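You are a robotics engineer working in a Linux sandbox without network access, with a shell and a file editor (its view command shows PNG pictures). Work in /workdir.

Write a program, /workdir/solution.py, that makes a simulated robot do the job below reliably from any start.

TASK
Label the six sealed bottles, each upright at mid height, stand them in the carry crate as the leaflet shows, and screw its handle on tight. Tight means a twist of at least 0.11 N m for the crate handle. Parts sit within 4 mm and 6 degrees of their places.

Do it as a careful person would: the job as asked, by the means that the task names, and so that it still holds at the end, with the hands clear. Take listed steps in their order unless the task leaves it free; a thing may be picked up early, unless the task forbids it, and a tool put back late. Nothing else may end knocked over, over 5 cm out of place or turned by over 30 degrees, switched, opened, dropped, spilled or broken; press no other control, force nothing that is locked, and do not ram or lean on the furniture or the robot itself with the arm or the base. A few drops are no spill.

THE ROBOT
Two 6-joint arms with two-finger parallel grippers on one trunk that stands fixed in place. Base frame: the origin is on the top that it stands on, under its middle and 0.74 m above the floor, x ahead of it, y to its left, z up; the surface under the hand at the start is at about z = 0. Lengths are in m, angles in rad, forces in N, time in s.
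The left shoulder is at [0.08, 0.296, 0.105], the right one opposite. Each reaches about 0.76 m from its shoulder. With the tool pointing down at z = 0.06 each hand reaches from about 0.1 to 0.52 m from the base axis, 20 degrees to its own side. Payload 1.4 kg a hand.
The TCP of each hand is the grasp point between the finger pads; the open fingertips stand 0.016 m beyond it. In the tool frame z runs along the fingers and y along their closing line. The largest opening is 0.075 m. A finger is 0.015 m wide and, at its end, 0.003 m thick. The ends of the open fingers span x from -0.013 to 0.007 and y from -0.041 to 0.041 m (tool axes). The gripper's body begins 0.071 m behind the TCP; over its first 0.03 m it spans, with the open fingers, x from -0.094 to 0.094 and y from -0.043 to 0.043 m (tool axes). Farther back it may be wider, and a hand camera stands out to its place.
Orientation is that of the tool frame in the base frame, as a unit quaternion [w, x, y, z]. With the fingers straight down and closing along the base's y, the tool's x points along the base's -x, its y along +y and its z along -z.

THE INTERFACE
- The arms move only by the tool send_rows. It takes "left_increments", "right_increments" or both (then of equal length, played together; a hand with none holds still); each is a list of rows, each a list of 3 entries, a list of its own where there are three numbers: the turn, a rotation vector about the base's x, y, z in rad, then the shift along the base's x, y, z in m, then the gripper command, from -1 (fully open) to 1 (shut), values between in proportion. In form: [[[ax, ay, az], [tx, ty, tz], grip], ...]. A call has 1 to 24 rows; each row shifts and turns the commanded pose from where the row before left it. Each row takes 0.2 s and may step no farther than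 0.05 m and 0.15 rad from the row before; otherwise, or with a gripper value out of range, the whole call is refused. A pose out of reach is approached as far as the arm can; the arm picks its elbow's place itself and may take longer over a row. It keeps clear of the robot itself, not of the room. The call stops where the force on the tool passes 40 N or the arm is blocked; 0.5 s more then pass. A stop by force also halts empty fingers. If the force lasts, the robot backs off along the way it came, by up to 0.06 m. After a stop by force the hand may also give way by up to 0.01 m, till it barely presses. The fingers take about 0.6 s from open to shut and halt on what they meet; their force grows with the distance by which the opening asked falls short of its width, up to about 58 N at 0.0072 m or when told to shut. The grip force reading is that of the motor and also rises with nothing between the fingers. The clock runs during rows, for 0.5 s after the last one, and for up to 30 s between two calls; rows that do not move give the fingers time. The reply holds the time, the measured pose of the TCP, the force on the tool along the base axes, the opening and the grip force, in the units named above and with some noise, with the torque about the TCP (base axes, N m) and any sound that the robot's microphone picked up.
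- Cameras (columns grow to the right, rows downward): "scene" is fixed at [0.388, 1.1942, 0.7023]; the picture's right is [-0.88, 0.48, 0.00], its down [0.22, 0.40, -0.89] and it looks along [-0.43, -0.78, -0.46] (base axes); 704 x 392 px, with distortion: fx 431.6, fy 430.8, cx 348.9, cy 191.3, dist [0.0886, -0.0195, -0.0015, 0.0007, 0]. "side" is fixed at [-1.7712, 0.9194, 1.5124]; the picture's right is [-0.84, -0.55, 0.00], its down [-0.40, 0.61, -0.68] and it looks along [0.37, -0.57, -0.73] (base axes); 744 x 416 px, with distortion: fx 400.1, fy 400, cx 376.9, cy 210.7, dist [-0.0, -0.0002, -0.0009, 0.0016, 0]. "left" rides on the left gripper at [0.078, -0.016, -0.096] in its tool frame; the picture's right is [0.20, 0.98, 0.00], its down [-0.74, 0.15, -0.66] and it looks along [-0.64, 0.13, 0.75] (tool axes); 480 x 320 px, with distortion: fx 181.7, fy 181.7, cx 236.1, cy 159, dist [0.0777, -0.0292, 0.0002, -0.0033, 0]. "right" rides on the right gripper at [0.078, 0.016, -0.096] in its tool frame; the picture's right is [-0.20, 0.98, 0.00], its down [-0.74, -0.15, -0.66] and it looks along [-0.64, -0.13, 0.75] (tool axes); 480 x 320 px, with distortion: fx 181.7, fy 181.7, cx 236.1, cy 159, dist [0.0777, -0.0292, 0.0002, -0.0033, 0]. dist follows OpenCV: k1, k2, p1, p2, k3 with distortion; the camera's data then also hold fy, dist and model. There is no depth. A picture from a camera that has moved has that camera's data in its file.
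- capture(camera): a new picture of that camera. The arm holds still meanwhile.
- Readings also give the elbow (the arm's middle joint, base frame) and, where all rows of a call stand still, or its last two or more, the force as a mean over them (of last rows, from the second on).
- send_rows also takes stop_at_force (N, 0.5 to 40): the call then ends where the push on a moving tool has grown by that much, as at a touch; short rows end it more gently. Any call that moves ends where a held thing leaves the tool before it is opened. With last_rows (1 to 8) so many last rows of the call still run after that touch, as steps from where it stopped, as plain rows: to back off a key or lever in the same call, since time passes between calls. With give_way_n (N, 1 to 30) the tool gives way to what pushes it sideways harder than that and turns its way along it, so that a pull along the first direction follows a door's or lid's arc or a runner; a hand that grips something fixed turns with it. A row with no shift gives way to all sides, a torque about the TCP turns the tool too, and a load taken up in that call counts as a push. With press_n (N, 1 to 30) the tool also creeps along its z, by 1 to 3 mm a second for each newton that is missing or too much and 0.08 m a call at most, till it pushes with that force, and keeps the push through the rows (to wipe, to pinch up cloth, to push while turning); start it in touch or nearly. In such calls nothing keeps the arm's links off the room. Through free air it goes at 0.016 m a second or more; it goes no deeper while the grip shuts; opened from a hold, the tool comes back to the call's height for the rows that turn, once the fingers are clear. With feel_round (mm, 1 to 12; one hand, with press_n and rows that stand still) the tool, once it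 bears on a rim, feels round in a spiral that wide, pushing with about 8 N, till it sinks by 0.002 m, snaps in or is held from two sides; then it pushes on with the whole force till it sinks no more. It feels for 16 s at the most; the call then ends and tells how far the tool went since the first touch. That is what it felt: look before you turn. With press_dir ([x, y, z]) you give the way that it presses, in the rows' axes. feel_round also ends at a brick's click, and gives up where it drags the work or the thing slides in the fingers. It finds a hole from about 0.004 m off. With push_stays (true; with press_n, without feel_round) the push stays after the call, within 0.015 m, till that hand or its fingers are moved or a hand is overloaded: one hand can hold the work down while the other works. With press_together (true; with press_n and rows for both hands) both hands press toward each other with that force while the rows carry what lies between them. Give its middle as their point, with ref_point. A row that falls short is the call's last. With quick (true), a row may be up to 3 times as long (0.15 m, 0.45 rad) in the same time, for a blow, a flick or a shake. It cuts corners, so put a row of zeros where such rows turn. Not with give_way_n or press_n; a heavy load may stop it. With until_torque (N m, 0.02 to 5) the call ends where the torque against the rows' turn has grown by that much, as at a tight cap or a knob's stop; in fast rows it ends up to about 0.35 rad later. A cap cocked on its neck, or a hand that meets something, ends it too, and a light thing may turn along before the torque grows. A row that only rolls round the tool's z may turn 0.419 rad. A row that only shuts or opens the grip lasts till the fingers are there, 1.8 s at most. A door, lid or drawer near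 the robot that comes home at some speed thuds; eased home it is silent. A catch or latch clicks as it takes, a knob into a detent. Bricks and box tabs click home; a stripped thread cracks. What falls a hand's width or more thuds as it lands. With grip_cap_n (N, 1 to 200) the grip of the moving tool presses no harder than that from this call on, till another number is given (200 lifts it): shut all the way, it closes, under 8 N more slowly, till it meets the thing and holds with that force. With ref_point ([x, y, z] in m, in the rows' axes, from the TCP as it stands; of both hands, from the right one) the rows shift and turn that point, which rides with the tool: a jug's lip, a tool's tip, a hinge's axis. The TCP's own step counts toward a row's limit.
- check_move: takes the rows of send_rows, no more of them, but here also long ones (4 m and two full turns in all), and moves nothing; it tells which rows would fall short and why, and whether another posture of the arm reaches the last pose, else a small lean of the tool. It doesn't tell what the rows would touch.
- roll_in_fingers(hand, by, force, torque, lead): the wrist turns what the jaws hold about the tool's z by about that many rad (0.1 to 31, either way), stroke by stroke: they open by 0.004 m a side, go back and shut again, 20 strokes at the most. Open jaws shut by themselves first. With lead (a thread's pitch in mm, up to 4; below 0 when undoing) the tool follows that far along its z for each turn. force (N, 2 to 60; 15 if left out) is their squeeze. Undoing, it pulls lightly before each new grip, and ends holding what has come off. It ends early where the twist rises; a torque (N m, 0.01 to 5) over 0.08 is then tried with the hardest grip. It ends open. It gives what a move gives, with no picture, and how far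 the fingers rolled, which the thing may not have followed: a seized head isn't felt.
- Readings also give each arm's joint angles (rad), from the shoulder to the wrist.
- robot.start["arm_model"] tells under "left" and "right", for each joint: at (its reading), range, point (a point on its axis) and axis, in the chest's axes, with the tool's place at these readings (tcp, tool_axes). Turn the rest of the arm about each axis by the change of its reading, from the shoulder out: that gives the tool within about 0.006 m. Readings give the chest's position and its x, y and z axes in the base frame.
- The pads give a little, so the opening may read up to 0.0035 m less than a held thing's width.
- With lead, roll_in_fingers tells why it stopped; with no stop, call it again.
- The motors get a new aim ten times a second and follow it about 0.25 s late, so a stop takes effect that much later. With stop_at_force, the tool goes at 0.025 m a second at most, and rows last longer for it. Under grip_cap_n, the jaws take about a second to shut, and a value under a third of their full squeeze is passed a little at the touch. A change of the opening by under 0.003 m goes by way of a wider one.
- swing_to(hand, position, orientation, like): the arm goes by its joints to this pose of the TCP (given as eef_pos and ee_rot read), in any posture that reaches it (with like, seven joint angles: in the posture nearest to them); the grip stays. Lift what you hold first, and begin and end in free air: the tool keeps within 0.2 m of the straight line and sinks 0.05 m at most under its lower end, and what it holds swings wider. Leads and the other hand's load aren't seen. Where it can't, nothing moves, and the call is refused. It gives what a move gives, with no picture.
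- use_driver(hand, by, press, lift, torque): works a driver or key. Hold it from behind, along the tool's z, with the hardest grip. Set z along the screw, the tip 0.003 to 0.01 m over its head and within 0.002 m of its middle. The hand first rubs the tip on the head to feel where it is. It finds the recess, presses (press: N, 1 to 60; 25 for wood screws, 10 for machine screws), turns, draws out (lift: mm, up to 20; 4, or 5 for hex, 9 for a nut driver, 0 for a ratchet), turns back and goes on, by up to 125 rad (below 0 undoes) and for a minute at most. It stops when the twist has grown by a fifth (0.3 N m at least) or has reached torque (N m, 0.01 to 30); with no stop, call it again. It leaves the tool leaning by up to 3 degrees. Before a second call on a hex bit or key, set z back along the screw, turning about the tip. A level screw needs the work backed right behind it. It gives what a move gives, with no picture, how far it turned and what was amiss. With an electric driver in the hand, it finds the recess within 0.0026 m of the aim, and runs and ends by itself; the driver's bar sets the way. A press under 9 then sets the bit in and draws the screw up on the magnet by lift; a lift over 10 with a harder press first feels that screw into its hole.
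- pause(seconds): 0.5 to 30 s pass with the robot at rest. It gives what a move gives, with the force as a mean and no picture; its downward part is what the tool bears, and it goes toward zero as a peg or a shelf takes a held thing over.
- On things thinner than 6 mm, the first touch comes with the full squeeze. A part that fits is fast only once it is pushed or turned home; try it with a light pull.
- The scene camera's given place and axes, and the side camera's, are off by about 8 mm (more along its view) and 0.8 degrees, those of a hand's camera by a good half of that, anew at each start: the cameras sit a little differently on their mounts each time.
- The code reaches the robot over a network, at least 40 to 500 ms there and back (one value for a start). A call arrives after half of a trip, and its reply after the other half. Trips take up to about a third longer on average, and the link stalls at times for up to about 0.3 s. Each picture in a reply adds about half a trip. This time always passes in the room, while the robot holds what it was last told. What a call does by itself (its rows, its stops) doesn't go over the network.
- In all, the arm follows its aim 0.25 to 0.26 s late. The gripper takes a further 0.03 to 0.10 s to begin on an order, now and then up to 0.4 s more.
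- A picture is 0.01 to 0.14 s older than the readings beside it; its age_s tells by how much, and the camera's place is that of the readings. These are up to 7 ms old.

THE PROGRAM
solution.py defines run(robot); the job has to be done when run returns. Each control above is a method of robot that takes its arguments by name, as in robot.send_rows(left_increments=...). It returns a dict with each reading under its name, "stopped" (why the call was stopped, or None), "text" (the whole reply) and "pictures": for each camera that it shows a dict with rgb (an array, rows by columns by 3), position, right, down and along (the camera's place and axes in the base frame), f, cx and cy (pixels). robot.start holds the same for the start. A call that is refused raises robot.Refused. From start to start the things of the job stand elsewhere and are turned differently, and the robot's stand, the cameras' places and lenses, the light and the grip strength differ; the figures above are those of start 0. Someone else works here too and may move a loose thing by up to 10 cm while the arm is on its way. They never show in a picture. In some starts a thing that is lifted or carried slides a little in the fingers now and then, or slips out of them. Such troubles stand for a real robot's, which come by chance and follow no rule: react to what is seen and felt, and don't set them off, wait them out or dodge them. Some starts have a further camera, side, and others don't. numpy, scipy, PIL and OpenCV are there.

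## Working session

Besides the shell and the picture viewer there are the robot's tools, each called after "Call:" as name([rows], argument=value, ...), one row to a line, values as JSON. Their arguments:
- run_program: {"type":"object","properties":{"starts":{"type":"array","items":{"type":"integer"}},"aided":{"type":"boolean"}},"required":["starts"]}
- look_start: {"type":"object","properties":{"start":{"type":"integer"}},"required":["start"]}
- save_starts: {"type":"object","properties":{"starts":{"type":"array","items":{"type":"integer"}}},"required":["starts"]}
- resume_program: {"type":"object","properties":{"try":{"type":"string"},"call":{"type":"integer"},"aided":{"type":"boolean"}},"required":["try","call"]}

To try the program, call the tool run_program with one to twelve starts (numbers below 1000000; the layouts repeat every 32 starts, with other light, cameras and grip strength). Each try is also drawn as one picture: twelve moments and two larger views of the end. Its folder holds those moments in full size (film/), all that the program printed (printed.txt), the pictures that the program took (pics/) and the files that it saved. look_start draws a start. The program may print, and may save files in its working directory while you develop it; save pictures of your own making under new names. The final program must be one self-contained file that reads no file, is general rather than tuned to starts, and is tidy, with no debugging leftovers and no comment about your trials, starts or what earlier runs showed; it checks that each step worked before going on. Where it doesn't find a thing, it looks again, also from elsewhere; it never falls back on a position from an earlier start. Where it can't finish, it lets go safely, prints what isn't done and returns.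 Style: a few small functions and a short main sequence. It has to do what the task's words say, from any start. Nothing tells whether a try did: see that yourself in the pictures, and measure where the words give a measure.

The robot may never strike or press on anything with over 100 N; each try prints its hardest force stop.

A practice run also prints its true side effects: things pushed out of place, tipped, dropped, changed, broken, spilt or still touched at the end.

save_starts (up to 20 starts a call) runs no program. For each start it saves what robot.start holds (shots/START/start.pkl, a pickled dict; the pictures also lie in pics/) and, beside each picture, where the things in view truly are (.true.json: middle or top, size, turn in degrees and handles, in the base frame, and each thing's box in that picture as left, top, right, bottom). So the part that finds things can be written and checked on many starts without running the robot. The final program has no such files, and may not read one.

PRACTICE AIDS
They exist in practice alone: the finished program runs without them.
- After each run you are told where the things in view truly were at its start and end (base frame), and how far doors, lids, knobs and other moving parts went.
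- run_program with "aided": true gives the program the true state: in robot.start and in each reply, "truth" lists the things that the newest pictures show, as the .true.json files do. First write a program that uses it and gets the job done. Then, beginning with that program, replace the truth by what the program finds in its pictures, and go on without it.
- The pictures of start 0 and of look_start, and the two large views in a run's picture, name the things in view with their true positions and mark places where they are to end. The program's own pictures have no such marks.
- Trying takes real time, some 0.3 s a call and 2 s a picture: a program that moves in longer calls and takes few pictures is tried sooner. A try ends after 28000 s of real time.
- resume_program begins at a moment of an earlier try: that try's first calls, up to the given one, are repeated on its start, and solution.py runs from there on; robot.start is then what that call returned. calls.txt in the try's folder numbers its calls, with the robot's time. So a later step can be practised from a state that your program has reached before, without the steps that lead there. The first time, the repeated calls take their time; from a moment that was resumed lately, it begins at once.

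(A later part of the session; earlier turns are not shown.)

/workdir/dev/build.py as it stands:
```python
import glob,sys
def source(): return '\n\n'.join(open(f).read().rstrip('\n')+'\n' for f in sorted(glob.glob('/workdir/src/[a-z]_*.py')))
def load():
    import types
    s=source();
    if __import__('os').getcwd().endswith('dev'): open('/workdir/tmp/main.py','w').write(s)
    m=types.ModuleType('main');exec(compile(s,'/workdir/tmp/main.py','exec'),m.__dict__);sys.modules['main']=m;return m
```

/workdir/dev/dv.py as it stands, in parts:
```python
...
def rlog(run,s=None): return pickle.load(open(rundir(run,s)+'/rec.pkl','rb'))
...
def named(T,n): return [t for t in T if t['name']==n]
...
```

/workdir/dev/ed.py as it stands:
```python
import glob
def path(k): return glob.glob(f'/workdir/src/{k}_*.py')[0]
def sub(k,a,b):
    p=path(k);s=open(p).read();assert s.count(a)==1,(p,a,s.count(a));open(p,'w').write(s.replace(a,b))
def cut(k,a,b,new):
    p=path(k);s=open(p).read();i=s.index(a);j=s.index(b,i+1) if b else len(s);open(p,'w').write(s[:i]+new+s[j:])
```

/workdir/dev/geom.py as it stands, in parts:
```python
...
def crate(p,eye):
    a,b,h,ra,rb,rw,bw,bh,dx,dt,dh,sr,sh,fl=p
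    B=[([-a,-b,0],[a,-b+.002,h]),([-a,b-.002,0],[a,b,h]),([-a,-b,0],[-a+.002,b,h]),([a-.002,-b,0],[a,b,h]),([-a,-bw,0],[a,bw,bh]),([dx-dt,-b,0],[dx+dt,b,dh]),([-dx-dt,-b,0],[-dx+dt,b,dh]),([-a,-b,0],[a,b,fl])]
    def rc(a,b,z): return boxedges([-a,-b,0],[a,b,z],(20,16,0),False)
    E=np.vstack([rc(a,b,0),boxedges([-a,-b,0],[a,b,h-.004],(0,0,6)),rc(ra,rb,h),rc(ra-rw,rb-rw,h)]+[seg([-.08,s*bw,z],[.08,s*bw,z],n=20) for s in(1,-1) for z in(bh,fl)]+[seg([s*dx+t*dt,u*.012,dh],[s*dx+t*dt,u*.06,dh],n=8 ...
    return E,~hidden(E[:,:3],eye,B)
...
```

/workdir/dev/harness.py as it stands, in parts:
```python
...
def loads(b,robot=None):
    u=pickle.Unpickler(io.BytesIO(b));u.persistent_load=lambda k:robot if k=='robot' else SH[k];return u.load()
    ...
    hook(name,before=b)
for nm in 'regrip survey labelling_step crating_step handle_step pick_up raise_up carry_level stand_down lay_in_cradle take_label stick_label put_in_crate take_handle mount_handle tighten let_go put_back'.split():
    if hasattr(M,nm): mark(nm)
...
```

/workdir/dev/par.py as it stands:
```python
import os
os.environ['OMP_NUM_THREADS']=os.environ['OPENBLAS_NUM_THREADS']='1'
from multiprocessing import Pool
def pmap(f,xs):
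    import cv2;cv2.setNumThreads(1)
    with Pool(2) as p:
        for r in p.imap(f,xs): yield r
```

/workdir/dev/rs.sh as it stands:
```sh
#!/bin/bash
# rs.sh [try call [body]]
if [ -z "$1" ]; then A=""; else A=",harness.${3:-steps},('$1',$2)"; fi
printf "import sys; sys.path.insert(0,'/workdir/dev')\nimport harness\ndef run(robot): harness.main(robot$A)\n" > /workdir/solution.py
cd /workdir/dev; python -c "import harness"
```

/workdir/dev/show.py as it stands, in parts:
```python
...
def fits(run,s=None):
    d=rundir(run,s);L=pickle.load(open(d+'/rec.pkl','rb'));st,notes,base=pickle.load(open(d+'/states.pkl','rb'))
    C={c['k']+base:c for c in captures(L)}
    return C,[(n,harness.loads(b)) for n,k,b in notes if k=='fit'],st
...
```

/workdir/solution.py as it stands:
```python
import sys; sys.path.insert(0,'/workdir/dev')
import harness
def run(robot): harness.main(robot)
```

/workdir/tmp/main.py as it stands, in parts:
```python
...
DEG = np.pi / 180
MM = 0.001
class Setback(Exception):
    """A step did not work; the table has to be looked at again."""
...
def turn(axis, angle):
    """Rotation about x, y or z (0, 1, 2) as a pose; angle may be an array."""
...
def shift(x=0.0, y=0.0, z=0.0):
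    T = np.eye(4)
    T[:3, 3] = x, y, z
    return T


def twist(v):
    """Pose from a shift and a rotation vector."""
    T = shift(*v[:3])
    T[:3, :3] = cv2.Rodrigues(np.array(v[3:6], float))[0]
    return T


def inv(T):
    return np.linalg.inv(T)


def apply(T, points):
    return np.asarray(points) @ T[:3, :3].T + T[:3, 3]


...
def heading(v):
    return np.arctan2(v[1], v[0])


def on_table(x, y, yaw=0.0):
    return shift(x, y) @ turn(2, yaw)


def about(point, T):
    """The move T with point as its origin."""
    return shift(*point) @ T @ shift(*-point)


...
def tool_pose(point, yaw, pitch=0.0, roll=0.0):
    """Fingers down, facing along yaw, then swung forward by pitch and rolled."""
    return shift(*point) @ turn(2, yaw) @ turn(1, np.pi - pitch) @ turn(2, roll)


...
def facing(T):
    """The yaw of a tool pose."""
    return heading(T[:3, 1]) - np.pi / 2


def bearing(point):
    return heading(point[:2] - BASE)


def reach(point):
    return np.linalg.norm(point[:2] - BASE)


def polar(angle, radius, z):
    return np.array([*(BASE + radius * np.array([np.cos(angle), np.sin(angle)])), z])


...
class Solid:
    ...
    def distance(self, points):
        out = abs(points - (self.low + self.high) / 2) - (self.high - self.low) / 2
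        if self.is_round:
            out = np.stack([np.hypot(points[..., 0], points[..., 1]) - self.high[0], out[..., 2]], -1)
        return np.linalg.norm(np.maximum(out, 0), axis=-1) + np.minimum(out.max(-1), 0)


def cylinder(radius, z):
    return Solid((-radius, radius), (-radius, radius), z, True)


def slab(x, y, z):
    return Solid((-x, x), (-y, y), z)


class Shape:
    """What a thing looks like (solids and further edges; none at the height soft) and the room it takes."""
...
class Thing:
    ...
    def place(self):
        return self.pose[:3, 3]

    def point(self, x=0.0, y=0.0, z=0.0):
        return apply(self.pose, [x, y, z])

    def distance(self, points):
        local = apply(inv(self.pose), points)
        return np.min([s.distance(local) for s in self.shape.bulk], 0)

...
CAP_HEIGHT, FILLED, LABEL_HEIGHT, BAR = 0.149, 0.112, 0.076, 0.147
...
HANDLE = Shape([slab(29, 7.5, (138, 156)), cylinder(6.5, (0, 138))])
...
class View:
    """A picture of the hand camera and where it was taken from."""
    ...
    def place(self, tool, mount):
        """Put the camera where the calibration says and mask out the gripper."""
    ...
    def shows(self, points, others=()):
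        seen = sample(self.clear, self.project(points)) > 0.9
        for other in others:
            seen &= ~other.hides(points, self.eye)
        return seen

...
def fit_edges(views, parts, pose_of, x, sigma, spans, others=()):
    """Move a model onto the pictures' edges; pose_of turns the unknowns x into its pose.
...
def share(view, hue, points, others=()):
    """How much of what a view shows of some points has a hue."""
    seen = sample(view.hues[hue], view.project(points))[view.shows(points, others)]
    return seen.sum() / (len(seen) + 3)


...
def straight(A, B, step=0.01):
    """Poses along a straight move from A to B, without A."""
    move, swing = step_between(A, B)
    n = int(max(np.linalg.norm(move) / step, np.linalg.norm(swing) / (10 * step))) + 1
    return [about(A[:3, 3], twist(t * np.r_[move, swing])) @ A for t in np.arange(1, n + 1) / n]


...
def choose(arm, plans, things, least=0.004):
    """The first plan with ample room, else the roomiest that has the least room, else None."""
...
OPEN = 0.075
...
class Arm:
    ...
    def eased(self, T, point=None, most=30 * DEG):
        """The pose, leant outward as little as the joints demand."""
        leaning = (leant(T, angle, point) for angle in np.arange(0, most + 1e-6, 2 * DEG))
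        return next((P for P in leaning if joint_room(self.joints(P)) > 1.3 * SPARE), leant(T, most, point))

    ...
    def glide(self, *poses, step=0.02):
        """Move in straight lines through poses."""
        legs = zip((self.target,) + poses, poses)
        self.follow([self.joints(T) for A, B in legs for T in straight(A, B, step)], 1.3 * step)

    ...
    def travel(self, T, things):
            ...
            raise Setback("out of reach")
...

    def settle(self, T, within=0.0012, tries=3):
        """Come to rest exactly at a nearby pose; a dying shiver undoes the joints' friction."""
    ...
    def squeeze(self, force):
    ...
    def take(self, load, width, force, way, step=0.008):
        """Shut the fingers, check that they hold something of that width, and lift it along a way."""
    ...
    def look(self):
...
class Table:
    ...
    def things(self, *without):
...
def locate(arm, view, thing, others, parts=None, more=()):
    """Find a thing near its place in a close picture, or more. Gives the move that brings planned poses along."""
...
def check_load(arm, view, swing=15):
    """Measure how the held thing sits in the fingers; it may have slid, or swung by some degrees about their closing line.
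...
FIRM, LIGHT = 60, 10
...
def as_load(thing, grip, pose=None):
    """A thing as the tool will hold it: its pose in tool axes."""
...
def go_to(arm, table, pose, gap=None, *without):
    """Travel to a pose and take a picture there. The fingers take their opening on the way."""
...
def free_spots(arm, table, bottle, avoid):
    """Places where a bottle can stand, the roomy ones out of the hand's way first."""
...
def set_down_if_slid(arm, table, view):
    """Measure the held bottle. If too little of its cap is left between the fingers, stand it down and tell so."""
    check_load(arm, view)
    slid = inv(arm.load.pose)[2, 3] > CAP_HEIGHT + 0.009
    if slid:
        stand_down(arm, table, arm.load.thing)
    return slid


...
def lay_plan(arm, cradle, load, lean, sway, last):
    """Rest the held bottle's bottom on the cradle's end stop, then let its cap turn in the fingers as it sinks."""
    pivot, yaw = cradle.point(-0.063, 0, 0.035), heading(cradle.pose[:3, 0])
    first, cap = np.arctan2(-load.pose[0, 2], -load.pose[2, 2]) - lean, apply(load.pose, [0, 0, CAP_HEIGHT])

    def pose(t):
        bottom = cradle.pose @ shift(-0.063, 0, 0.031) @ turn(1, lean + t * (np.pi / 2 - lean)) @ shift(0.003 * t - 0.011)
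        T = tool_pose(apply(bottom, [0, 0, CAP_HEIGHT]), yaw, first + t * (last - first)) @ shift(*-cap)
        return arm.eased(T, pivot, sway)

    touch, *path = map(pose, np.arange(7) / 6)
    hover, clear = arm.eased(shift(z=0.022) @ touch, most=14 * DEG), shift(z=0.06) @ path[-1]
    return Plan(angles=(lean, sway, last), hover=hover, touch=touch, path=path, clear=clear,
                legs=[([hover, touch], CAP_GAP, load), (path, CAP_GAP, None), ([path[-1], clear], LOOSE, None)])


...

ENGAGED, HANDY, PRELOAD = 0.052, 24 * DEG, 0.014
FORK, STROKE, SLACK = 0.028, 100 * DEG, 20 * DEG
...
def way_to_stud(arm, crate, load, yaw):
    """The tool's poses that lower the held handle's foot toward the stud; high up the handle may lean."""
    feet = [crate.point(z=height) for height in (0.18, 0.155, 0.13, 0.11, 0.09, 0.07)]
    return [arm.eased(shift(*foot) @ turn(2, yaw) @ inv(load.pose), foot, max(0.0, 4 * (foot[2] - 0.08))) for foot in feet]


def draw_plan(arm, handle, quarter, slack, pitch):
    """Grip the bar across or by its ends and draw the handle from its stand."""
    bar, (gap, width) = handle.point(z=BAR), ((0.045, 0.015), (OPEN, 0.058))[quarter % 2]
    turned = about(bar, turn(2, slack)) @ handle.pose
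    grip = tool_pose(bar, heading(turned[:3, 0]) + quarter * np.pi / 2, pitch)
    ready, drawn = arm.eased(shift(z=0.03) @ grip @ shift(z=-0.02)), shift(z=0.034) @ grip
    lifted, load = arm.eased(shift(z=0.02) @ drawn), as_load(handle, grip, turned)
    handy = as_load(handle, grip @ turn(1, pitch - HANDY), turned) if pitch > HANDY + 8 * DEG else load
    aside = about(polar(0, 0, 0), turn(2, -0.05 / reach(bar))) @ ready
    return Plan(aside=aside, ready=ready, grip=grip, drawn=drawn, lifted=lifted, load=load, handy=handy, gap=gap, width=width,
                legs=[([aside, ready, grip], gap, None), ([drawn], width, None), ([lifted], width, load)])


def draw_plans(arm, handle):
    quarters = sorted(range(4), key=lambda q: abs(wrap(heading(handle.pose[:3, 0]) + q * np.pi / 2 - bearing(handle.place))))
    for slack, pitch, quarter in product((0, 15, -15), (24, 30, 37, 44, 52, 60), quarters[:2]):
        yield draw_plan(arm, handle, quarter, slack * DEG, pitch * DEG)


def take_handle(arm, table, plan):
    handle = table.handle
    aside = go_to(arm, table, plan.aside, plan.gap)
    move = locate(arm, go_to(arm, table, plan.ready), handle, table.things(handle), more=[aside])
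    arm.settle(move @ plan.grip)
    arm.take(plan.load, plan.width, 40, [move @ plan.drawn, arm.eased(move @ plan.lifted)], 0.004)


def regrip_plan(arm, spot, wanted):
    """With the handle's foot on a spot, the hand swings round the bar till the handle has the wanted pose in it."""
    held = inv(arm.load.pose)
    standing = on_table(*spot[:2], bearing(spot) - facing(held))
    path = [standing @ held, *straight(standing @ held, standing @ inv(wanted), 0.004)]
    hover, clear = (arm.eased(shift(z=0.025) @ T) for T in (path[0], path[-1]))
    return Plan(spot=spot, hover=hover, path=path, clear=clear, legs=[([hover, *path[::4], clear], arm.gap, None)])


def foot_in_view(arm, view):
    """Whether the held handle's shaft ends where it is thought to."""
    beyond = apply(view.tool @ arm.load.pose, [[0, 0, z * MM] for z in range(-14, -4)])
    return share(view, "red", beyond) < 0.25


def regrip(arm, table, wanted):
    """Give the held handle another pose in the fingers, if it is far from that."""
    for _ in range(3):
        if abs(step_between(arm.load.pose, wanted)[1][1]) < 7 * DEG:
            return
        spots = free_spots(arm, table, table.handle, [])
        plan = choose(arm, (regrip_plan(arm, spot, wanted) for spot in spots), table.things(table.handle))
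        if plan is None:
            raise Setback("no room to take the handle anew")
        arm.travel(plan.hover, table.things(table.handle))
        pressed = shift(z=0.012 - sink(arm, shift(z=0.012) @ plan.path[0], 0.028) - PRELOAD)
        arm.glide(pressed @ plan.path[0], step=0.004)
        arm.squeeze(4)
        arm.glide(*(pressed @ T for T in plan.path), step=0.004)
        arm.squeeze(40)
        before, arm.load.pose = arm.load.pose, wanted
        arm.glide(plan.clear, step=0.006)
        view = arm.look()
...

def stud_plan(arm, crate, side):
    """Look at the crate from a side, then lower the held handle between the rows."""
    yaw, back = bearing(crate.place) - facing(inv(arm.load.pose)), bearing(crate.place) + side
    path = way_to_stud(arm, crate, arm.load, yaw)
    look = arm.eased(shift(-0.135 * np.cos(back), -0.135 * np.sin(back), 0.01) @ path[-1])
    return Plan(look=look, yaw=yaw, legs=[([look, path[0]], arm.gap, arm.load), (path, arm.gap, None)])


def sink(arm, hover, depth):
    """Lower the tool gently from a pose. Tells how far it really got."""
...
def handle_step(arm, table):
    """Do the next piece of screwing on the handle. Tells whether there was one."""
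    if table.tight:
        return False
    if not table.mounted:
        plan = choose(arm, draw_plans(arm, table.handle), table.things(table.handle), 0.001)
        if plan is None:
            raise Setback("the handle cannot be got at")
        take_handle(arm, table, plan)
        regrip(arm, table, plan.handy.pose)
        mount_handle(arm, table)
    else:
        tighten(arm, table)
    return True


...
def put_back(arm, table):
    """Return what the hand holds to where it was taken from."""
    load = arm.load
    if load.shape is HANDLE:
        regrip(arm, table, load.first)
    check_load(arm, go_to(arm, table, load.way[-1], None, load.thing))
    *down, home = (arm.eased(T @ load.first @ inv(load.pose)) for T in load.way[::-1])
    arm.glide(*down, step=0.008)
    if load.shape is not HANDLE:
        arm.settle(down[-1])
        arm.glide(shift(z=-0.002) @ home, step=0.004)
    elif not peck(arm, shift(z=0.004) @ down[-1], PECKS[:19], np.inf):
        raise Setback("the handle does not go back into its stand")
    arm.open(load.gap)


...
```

View /workdir/tmp/a.png

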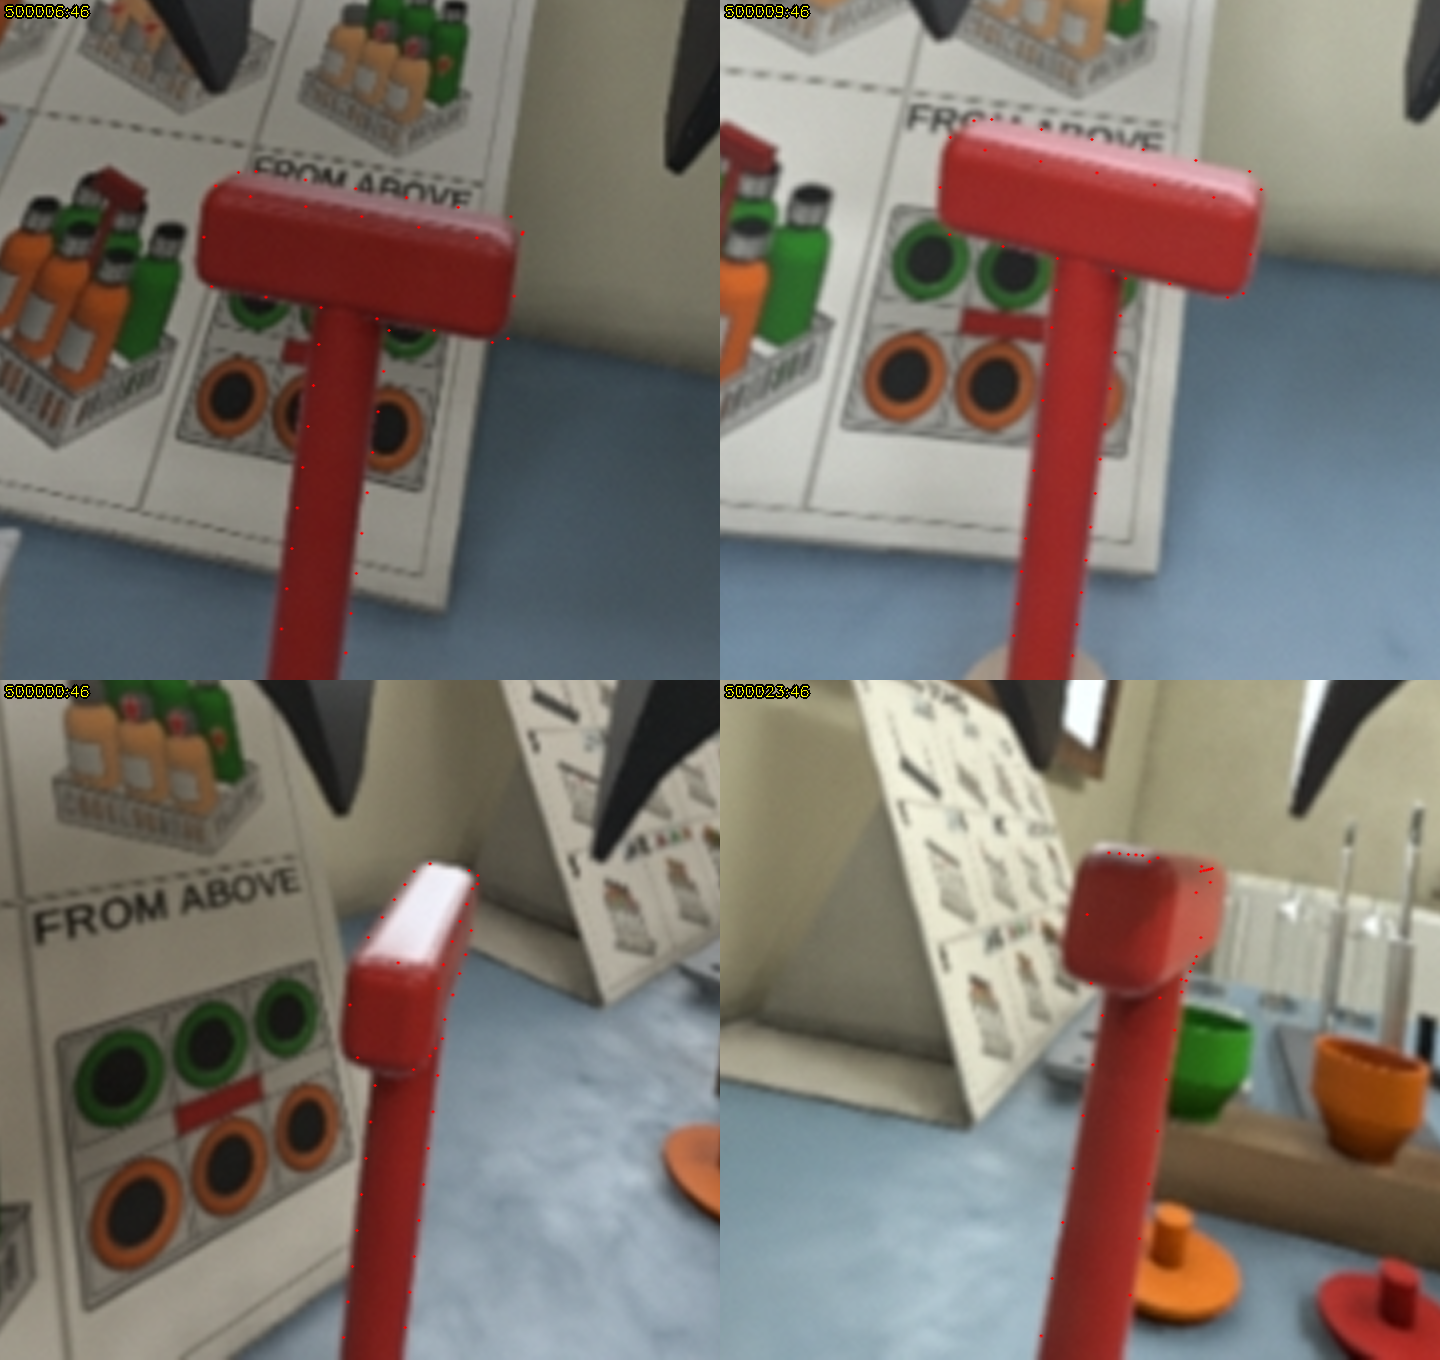

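```bash
cd /workdir; cat > /tmp/t1.py <<'E'
from show import *
D=[]
for s in ('500000','500009','500023','500005','500006'):
    C,F,st=fits(41,s);arm,table=harness.loads(st[min(st)]);L=rlog(41,s)
    shape,pose,move,parts,others,tool,cam=[x for n,x in F if n==46][0]
    V=[]
    for k in (46,44):
        v=View(C[k]['pic'],C[k]['gap'],arm.gain);v.place(arm.tool(v.q),arm.mount);V.append(v)
    D.append((V,move@pose,np.array(named(L[46][2]['truth'],'crate handle')[0]['centre'])))
    if s=='500005':
        for k in (76,78):
            v=View(C[k]['pic'],C[k]['gap'],arm.gain);v.place(arm.tool(v.q),arm.mount)
            P=v.tool@inv(tool_pose([0,0,BAR],0,18*DEG));th=harness.Thing(HANDLE,P)
            for r in (5.6,5.9,6.2,6.5):
                S=Shape([slab(28.5,7.2,(138.5,155.5)),cylinder(r,(0,138))])
                p,h=fit_edges([v],[(S,np.eye(4))],lambda x:v.tool@twist(x)@inv(v.tool)@P,np.zeros(6),[.003,.003,.003,.03,.08,.03],(8,5,3,2,2,1.5,1.5,1.5))
                print(k,r,'%.2f'%h,1000*apply(inv(v.tool)@p,[0,0,BAR]))
for dims in ((29,7.5,138,156,6.5),(28.5,7.2,138.5,155.5,6.2),(28,7,139,155,6.0),(28.5,7.5,138.5,155,6.0),(28,6.5,139,155,5.8)):
    S=Shape([slab(dims[0],dims[1],dims[2:4]),cylinder(dims[4],(0,138))]);print(dims)
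    for V,P,tr in D:
        R=turn(2,-bearing(tr))[:3,:3];th=harness.Thing(HANDLE,P);out=[]
        for vs in (V,V[:1],V[1:]):
            p,h=fit_edges(vs,[(S,np.eye(4))],lambda x:about(th.middle,twist(x))@P,np.zeros(6),[.03,.03,.03,.008,.008,.08],(4,3,3,2,2,2,1.5,1.5,1.5))
            out+=[(1000*R@(harness.Thing(HANDLE,p).point(z=.078)-tr)).round(1),'%.2f'%h]
        print('  ',*out)
E
PYTHONPATH=$PYTHONPATH:dev python /tmp/t1.py
```

```text
76 5.6 0.44 [ 2.09 -0.66  1.07]
76 5.9 0.45 [ 2.13 -0.51  0.95]
76 6.2 0.67 [ 2.5  -0.27  0.2 ]
76 6.5 0.73 [2.   0.14 1.2 ]
78 5.6 0.37 [ 2.1  -0.95  0.6 ]
78 5.9 0.48 [ 2.35 -0.9   0.01]
78 6.2 0.69 [ 2.57 -0.13 -0.03]
78 6.5 0.77 [2.2  0.3  0.79]
(29, 7.5, 138, 156, 6.5)
   [15.1  0.6  1.5] 0.36 [5.3 0.6 6.7] 0.44 [12.2 -0.3  2.7] 0.48
   [10.3  8.1  1. ] 0.36 [8.8 7.2 1.6] 0.48 [4.8 1.4 5.3] 0.42
   [ 6.8 -4.8  7. ] 0.29 [ 4.7 -3.6  6.9] 0.34 [ 4.6 -4.3  7.9] 0.52
   [ 0.8 -3.2  3.3] 0.44 [ 0.1 -3.   3.7] 0.38 [ 1.3 -3.1  3.1] 0.43
   [ 6.7  3.2 -1.2] 0.43 [ 4.3  2.6 -0.3] 0.43 [ 1.  -4.6  2.1] 0.59
(28.5, 7.2, 138.5, 155.5, 6.2)
   [14.8  0.3  1.8] 0.35 [-0.6  0.3  8.3] 0.42 [ 6.3 -1.9  5.4] 0.53
   [7.  5.5 2.9] 0.27 [3.7 3.1 4.8] 0.47 [-1.3 -5.1  8.8] 0.43
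   [ 4.2 -3.7  7.4] 0.30 [-1.6  0.3  7.4] 0.28 [-1.7 -2.6  8.6] 0.50
   [-0.4 -3.1  2.6] 0.38 [-5.8 -1.9  3.4] 0.42 [-5.4 -3.8  7.5] 0.42
   [5.6 2.5 0.1] 0.33 [ 1.1 -0.8  1.8] 0.47 [ -3.3 -10.3   4.4] 0.67
(28, 7, 139, 155, 6.0)
   [17.1 -0.   2. ] 0.44 [-5.8  0.   9.4] 0.36 [ 3.2 -2.6  6.5] 0.48
   [7.5 5.3 3.8] 0.32 [0.9 0.9 6.8] 0.43 [-2.8 -6.7  9.3] 0.34
   [ 1.5 -3.   7.7] 0.25 [-4.5  2.1  8. ] 0.34 [-6.5 -1.1  9.1] 0.48
   [-1.3 -3.   2. ] 0.43 [-8.8 -1.4  5.5] 0.44 [ 0.  -2.8  1.1] 0.37
   [4.7 1.7 0.9] 0.36 [-1.  -3.1  3. ] 0.47 [ -6.1 -14.    6.1] 0.57
(28.5, 7.5, 138.5, 155, 6.0)
   [11.3  0.1  2.9] 0.33 [10.5  0.2  4. ] 0.25 [ 4.9 -2.1  6.1] 0.35
   [7.3 5.3 3. ] 0.31 [6.9 5.1 3.5] 0.41 [4.5 1.8 4.8] 0.34
   [ 4.1 -3.6  7.5] 0.26 [ 0.2 -0.5  7.9] 0.38 [-4.9 -1.5  9.2] 0.40
   [-1.5 -3.1  3.6] 0.34 [-6.3 -1.8  6.1] 0.33 [-4.5 -3.7  6.2] 0.33
   [5.2 2.4 0.5] 0.33 [3.4 0.9 0.8] 0.44 [ -5.1 -12.8   5.7] 0.65
(28, 6.5, 139, 155, 5.8)
   [10.  -0.   3.1] 0.32 [ 7.4 -0.2  5.1] 0.46 [ 1.5 -3.3  7. ] 0.43
   [6.5 4.6 4.4] 0.29 [6.5 4.5 4.2] 0.29 [3.1 0.2 6.5] 0.31
   [ 0.5 -2.5  7.9] 0.26 [-5.6  2.9  8.2] 0.35 [-8.2 -0.6  9.2] 0.45
   [ 0.4 -3.9  0.8] 0.46 [-12.2  -0.7   7.1] 0.39 [ 0.7 -3.9  0.6] 0.46
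   [4.  1.  1.1] 0.35 [2.9 0.1 1.9] 0.36 [ -8.4 -17.1   7.2] 0.57
```

```bash
cd /workdir/dev; cat > /tmp/e1.py <<'E'
from ed import *
sub('j','ENGAGED, HANDY, PRELOAD = 0.052, 24 * DEG, 0.014','ENGAGED, HANDY, PRELOAD = 0.052, 21 * DEG, 0.012')
sub('j','max(0.0, 4 * (foot[2] - 0.08))','max(2 * DEG, 4 * (foot[2] - 0.08))')
cut('j','def draw_plan(','def draw_plans(','''def draw_plan(arm, handle, quarter, slack, pitch):
    """Grip the bar across or by its ends, with the middle of the pads, and draw the handle from its stand."""
    bar, (gap, width) = handle.point(z=BAR), ((0.045, 0.015), (OPEN, 0.058))[quarter % 2]
    turned = about(bar, turn(2, slack)) @ handle.pose
    yaw = heading(turned[:3, 0]) + quarter * np.pi / 2
    grip = tool_pose(apply(on_table(*bar[:2], yaw), [-0.01 * np.sin(pitch), 0, bar[2]]), yaw, pitch)
    ready, drawn = arm.eased(shift(z=0.03) @ grip @ shift(z=-0.02)), shift(z=0.034) @ grip
    lifted, load = arm.eased(shift(z=0.02) @ drawn), as_load(handle, grip, turned)
    aside = about(polar(0, 0, 0), turn(2, -0.075 / reach(bar))) @ ready
    return Plan(aside=aside, ready=ready, grip=grip, drawn=drawn, lifted=lifted, load=load, gap=gap, width=width,
                legs=[([aside, ready, grip], gap, None), ([drawn], width, None), ([lifted], width, load)])


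''')
cut('j','def take_handle(','def stud_plan(','''def take_handle(arm, table, plan):
    """The bar is seen almost level, so it takes two views to find its distance."""
    handle, views = table.handle, []
    go_to(arm, table, plan.aside, plan.gap)
    for pose in (plan.aside, plan.ready):
        arm.settle(pose, tries=1)
        views.append(arm.look())
    move = locate(arm, views[1], handle, table.things(handle), more=views[:1])
    arm.settle(arm.eased(move @ plan.ready), tries=1)
    arm.settle(move @ plan.grip)
    arm.take(plan.load, plan.width, FIRM, [move @ plan.drawn, arm.eased(move @ plan.lifted)], 0.004)


def grip_pitch(pose):
    """How far the fingers point forward of a thing's axis, given its pose in tool axes."""
    return np.arctan2(-pose[0, 2], -pose[2, 2])


def pivot_plan(arm, spot, wanted):
    """With the handle's foot on a spot, the hand swings round the bar till the handle has the wanted pose in it."""
    held = inv(arm.load.pose)
    standing = on_table(*spot[:2], bearing(spot) - facing(held))
    path = [standing @ held, *straight(standing @ held, standing @ inv(wanted), 0.004)]
    hover, clear = (arm.eased(shift(z=0.025) @ T) for T in (path[0], path[-1]))
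    return Plan(hover=hover, path=path, clear=clear, legs=[([hover, *path[::4], clear], arm.gap, None)])


def pivot_handle(arm, table, pitch):
    """Let the held handle turn in the fingers till their grip has a pitch."""
    wanted, others = turn(1, pitch - grip_pitch(arm.load.pose)) @ arm.load.pose, table.things(table.handle)
    plan = choose(arm, (pivot_plan(arm, spot, wanted) for spot in free_spots(arm, table, table.handle, [])), others)
    if plan is None:
        raise Setback("no room to take the handle anew")
    arm.travel(plan.hover, others)
    touching = shift(z=0.012 - sink(arm, shift(z=0.012) @ plan.path[0], 0.028))
    arm.glide(shift(z=-PRELOAD) @ touching @ plan.path[0], step=0.004)
    arm.squeeze(4)
    arm.glide(*(shift(z=-PRELOAD) @ touching @ T for T in plan.path), shift(z=0.004) @ touching @ plan.path[-1], step=0.003)
    arm.squeeze(FIRM)
    arm.load.pose = wanted
    arm.glide(plan.clear, step=0.006)


def check_handle(arm, view, swing):
    """Measure the held handle. Tells whether its foot is in view; without it, a swing cannot be told."""
    before = arm.load.pose
    check_load(arm, view, swing)
    beyond = apply(view.tool @ arm.load.pose, [[0, 0, z * MM] for z in range(-12, -2)])
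    seen = view.shows(beyond).sum() >= 3 and share(view, "red", beyond) < 0.2
    if not seen:
        arm.load.pose = before
    return seen


def make_handy(arm, table):
    """A far handle has to be gripped at a steep pitch, which hides its foot from the camera."""
    for _ in range(4 if grip_pitch(arm.load.pose) > 33 * DEG else 0):
        pivot_handle(arm, table, HANDY)
        if not check_handle(arm, arm.look(), 21):
            arm.load.pose = turn(1, 10 * DEG) @ arm.load.pose
        elif grip_pitch(arm.load.pose) > HANDY - 3 * DEG:
            return


''')
sub('j','''    check_load(arm, view)
    path = way_to_stud''','''    check_handle(arm, view, 15)
    path = way_to_stud''')
sub('j','regrip(arm, table, plan.handy.pose)','make_handy(arm, table)')
sub('k','''    if load.shape is HANDLE:
        regrip(arm, table, load.first)
    check_load(arm, go_to(arm, table, load.way[-1], None, load.thing))
''','''    if load.shape is HANDLE and abs(grip_pitch(load.first) - grip_pitch(load.pose)) > 7 * DEG:
        pivot_handle(arm, table, grip_pitch(load.first))
    view = go_to(arm, table, load.way[-1], None, load.thing)
    (check_handle if load.shape is HANDLE else check_load)(arm, view, 15)
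''')
sub('h','np.arctan2(-load.pose[0, 2], -load.pose[2, 2]) - lean','grip_pitch(load.pose) - lean')
E
PYTHONPATH=. python /tmp/e1.py; sed -i "s/'regrip survey/'pivot_handle survey/" harness.py; cat dry.py | head -70; python - <<'E'
import build;M=build.load()
from main import *
L=inv(tool_pose([0,0,BAR],0,40*DEG));print(grip_pitch(L)/DEG,grip_pitch(turn(1,10*DEG)@L)/DEG)
E
```

```text
from par import *
from dv import *
import sys,traceback
LAY=pickle.load(open('../tmp/layouts.pkl','rb'))
def mktable(k):
    s,T=LAY[k];t=Table();t.crate=Thing(CRATE,tpose(named(T,'carry crate')[0]))
    c=named(T,'bottle cradle');t.cradle=Thing(CRADLE,tpose(c[0]))
    lb=named(T,'sticky label');t.rack=Thing(RACK,tpose(dict(centre=np.mean([l['centre'] for l in lb],0),yaw=lb[0]['yaw'])))
    t.handle=Thing(HANDLE,tpose(named(T,'crate handle')[0])@shift(z=.01));t.stand=Thing(STAND,on_table(*t.handle.place[:2]))
    rng=np.random.default_rng(k);cols=list(rng.permutation(['amber']*3+['green']*3))
    for b,c in zip(named(T,'sealed bottle'),cols):
        if b['centre'][2]>.05: P=on_table(*b['centre'][:2])
        else: P=shift(*b['centre'])@turn(2,(b['yaw']+CAPDIR.get((k,round(b['centre'][0],2)),90))*DEG)@turn(1,np.pi/2)@shift(z=-.0785)
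        t.bottles.append(Thing(BOTTLE,P,c))
    lf=[t.crate.place[0]+.21,t.crate.place[1]];ymax=max(b.middle[1] for b in t.bottles)+.04
    X,Y=GRID[...,0],GRID[...,1];bare=(X>-.04)&(X<.56)&(Y<max(ymax,.45))&(Y>t.rack.place[1]-.06)&~((X>lf[0]-.097)&(abs(Y-lf[1])<.21))
    t.bare=cv2.distanceTransform(bare.astype(np.uint8),cv2.DIST_L2,5)*CELL
    return t
CAPDIR={(31,.23):-90,(19,.25):-90}
class Fake(Arm):
    def __init__(s,table):
        s.side=1;s.offsets=np.zeros(6);s.base=np.eye(4);s.mount=MOUNT;s.load=None;s.q=s.aim=ik(tool_pose(polar(0,.28,.34),0,42*DEG));s.gap=.075;s.jaws=-1;s.rows=0;s.table=table;s.moment=s.force=0;s.looks=0
    def play(s,postures,**o):
        P=np.array(postures)
        if joint_room(P).min()<.005: raise Setback('out of reach %s'%np.round(P[joint_room(P).argmin()],2))
        T=fk(np.vstack([s.aim,P]))
        for m,w in map(step_between,T,T[1:]): assert np.linalg.norm(m)<.05 and np.linalg.norm(w)<.15,'row too long'
        s.q=s.aim=P[-1];s.rows+=len(P)
        if s.jaws<1: s.gap=(1-s.jaws)*OPEN/2
    def take(s,load,width,force,way,step=.008): load.way,load.gap,load.first,load.width=[s.target,*way],s.gap,load.pose,width;s.jaws=1.;s.gap=width;s.load=load;s.glide(*way,step=step)
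    def look(s): s.looks+=1
M.locate=lambda *a,**k:np.eye(4)
M.check_load=lambda *a:np.eye(4)
Fake.grip_force=0;M.find_bar=lambda *a:None
def fsink(arm,hover,depth):
    arm.play([arm.joints(shift(z=-t*depth)@hover) for t in (.3,.6,1)]);return {.028:.012,.033:.025,.017:.0155,.013:-.001}[depth]
M.sink=fsink
tb0=M.turn_bar
def ftb(arm,entry,angle):
    r=tb0(arm,entry,angle);arm.turned=getattr(arm,'turned',0)+angle-20*DEG;return arm.turned>6*np.pi
M.turn_bar=ftb
def fl(views,bottle,others,move=None):
    if not bottle.upright: bottle.pose=bottle.pose@turn(2,np.arctan2(bottle.pose[2,1],bottle.pose[2,0]))
    bottle.spin_known=True;return .075
M.find_label=fl
M.print=lambda *a:None
def one(k):
    t0=time.time();log=[]
    try:
        t=mktable(k);arm=Fake(t)
        for nm,c in(('pick_up','p'),('raise_up','r'),('lay_in_cradle','L'),('stick_label','S'),('stand_down','d'),('put_in_crate','C'),('carry_level','K'),('mount_handle','H'),('tighten','t'),('regrip_plan','g')):
            f=ORIG.setdefault(nm,getattr(M,nm))
            setattr(M,nm,(lambda f,c:lambda *a,**kw:(log.append(c),f(*a,**kw))[1])(f,c))
        n=0
        if os.environ.get('H'):
            t.slots=[]
            for b,c in zip(t.bottles,CELLS): b.pose=t.crate.pose@c;b.labelled=True
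        if OFF: arm.offsets=np.random.default_rng(k+100*OFF).uniform(-1,1,6)*[.5,.5,2.5,2.5,3,4]*DEG;arm.base=base_error(arm.offsets)
        while M.labelling_step(arm,t) or (not os.environ.get('P1') and (M.crating_step(arm,t) or hasattr(M,'handle_step') and M.handle_step(arm,t))):
            n+=1
            if n>55: raise Setback('loop')
        r='ok'
    except Exception as e:
        tb=traceback.extract_tb(e.__traceback__);r=repr(e)+' @'+'>'.join(f.name for f in tb[1:] if f.name!='<lambda>')
        if not isinstance(e,Setback): r+=':%d'%tb[-1].lineno
    return '%2d %s %s %.0fs'%(k,''.join(log).replace('pLSrd','*').replace('pC','C').replace('pd'*5,'#').replace('g'*10,'G'),r,time.time()-t0)
ORIG={};OFF=int(os.environ.get('OFF',0))
if __name__=='__main__':
    for l in pmap(one,[int(a) for a in sys.argv[1:]] or sorted(LAY)): print(l,flush=True)
40.000000000000014 50.000000000000014
```

```bash
cd /workdir/dev; sed -i "s/('regrip_plan','g')/('pivot_handle','g')/; s/^M.check_load=.*/M.check_load=lambda *a:np.eye(4);M.check_handle=lambda *a:True/" dry.py; time H=1 python dry.py; cd ..; bash dev/rs.sh
```

```text
 0 gHtttttttt ok 1s
 2 Htttttttt ok 1s
 3 Htttttttt ok 1s
 4 Htttttttt ok 1s
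 5 gHtttttttt ok 1s
 6 gHtttttttt ok 1s
 7 Htttttttt ok 1s
 8 Htttttttt ok 1s
 9 gHtttttttt ok 1s
10 Htttttttt ok 1s
11 Htttttttt ok 1s
12 Htttttttt ok 1s
13 Htttttttt ok 1s
14 Htttttttt ok 1s
15 Htttttttt ok 1s
16 Htttttttt ok 1s
17 gHtttttttt ok 1s
18 Htttttttt ok 1s
19 Htttttttt ok 1s
20 Htttttttt ok 1s
21 Htttttttt ok 1s
22 Htttttttt ok 1s
23 gH Setback('the stud is out of reach') @handle_step>mount_handle 0s
24 Htttttttt ok 1s
25 Htttttttt ok 1s
26 Htttttttt ok 1s
27 Htttttttt ok 1s
28 Htttttttt ok 1s
29 Htttttttt ok 1s
30 Htttttttt ok 1s
31 Htttttttt ok 1s
real	0m11.296s
user	0m21.905s
sys	0m0.058s
```

```bash
cd /workdir/dev; cat > /tmp/e1.py <<'E'
from ed import *
sub('j','ENGAGED, HANDY, PRELOAD = 0.052, 21 * DEG, 0.012','ENGAGED, PRELOAD = 0.052, 0.012')
sub('j','''    for _ in range(4 if grip_pitch(arm.load.pose) > 33 * DEG else 0):
        pivot_handle(arm, table, HANDY)
''','''    over_stud = table.crate.point(z=0.072 + BAR)
    pitch = np.arccos(-arm.eased(tool_pose(over_stud, bearing(over_stud), 20 * DEG))[2, 2])
    for _ in range(4 if grip_pitch(arm.load.pose) > 33 * DEG else 0):
        pivot_handle(arm, table, pitch)
''')
sub('j','> HANDY - 3 * DEG','> max(pitch - 2.5 * DEG, 18 * DEG) - 0.05 * (pitch < 21 * DEG)')
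sub('j','> max(pitch - 2.5 * DEG, 18 * DEG) - 0.05 * (pitch < 21 * DEG)','> pitch - 2.5 * DEG')
E
PYTHONPATH=. python /tmp/e1.py; H=1 python dry.py | grep -v " ok"; H=1 OFF=1 python dry.py | grep -v " ok";H=1 OFF=2 python dry.py | grep -v " ok"; cd ..; bash dev/rs.sh
```

```text
(no output)
```

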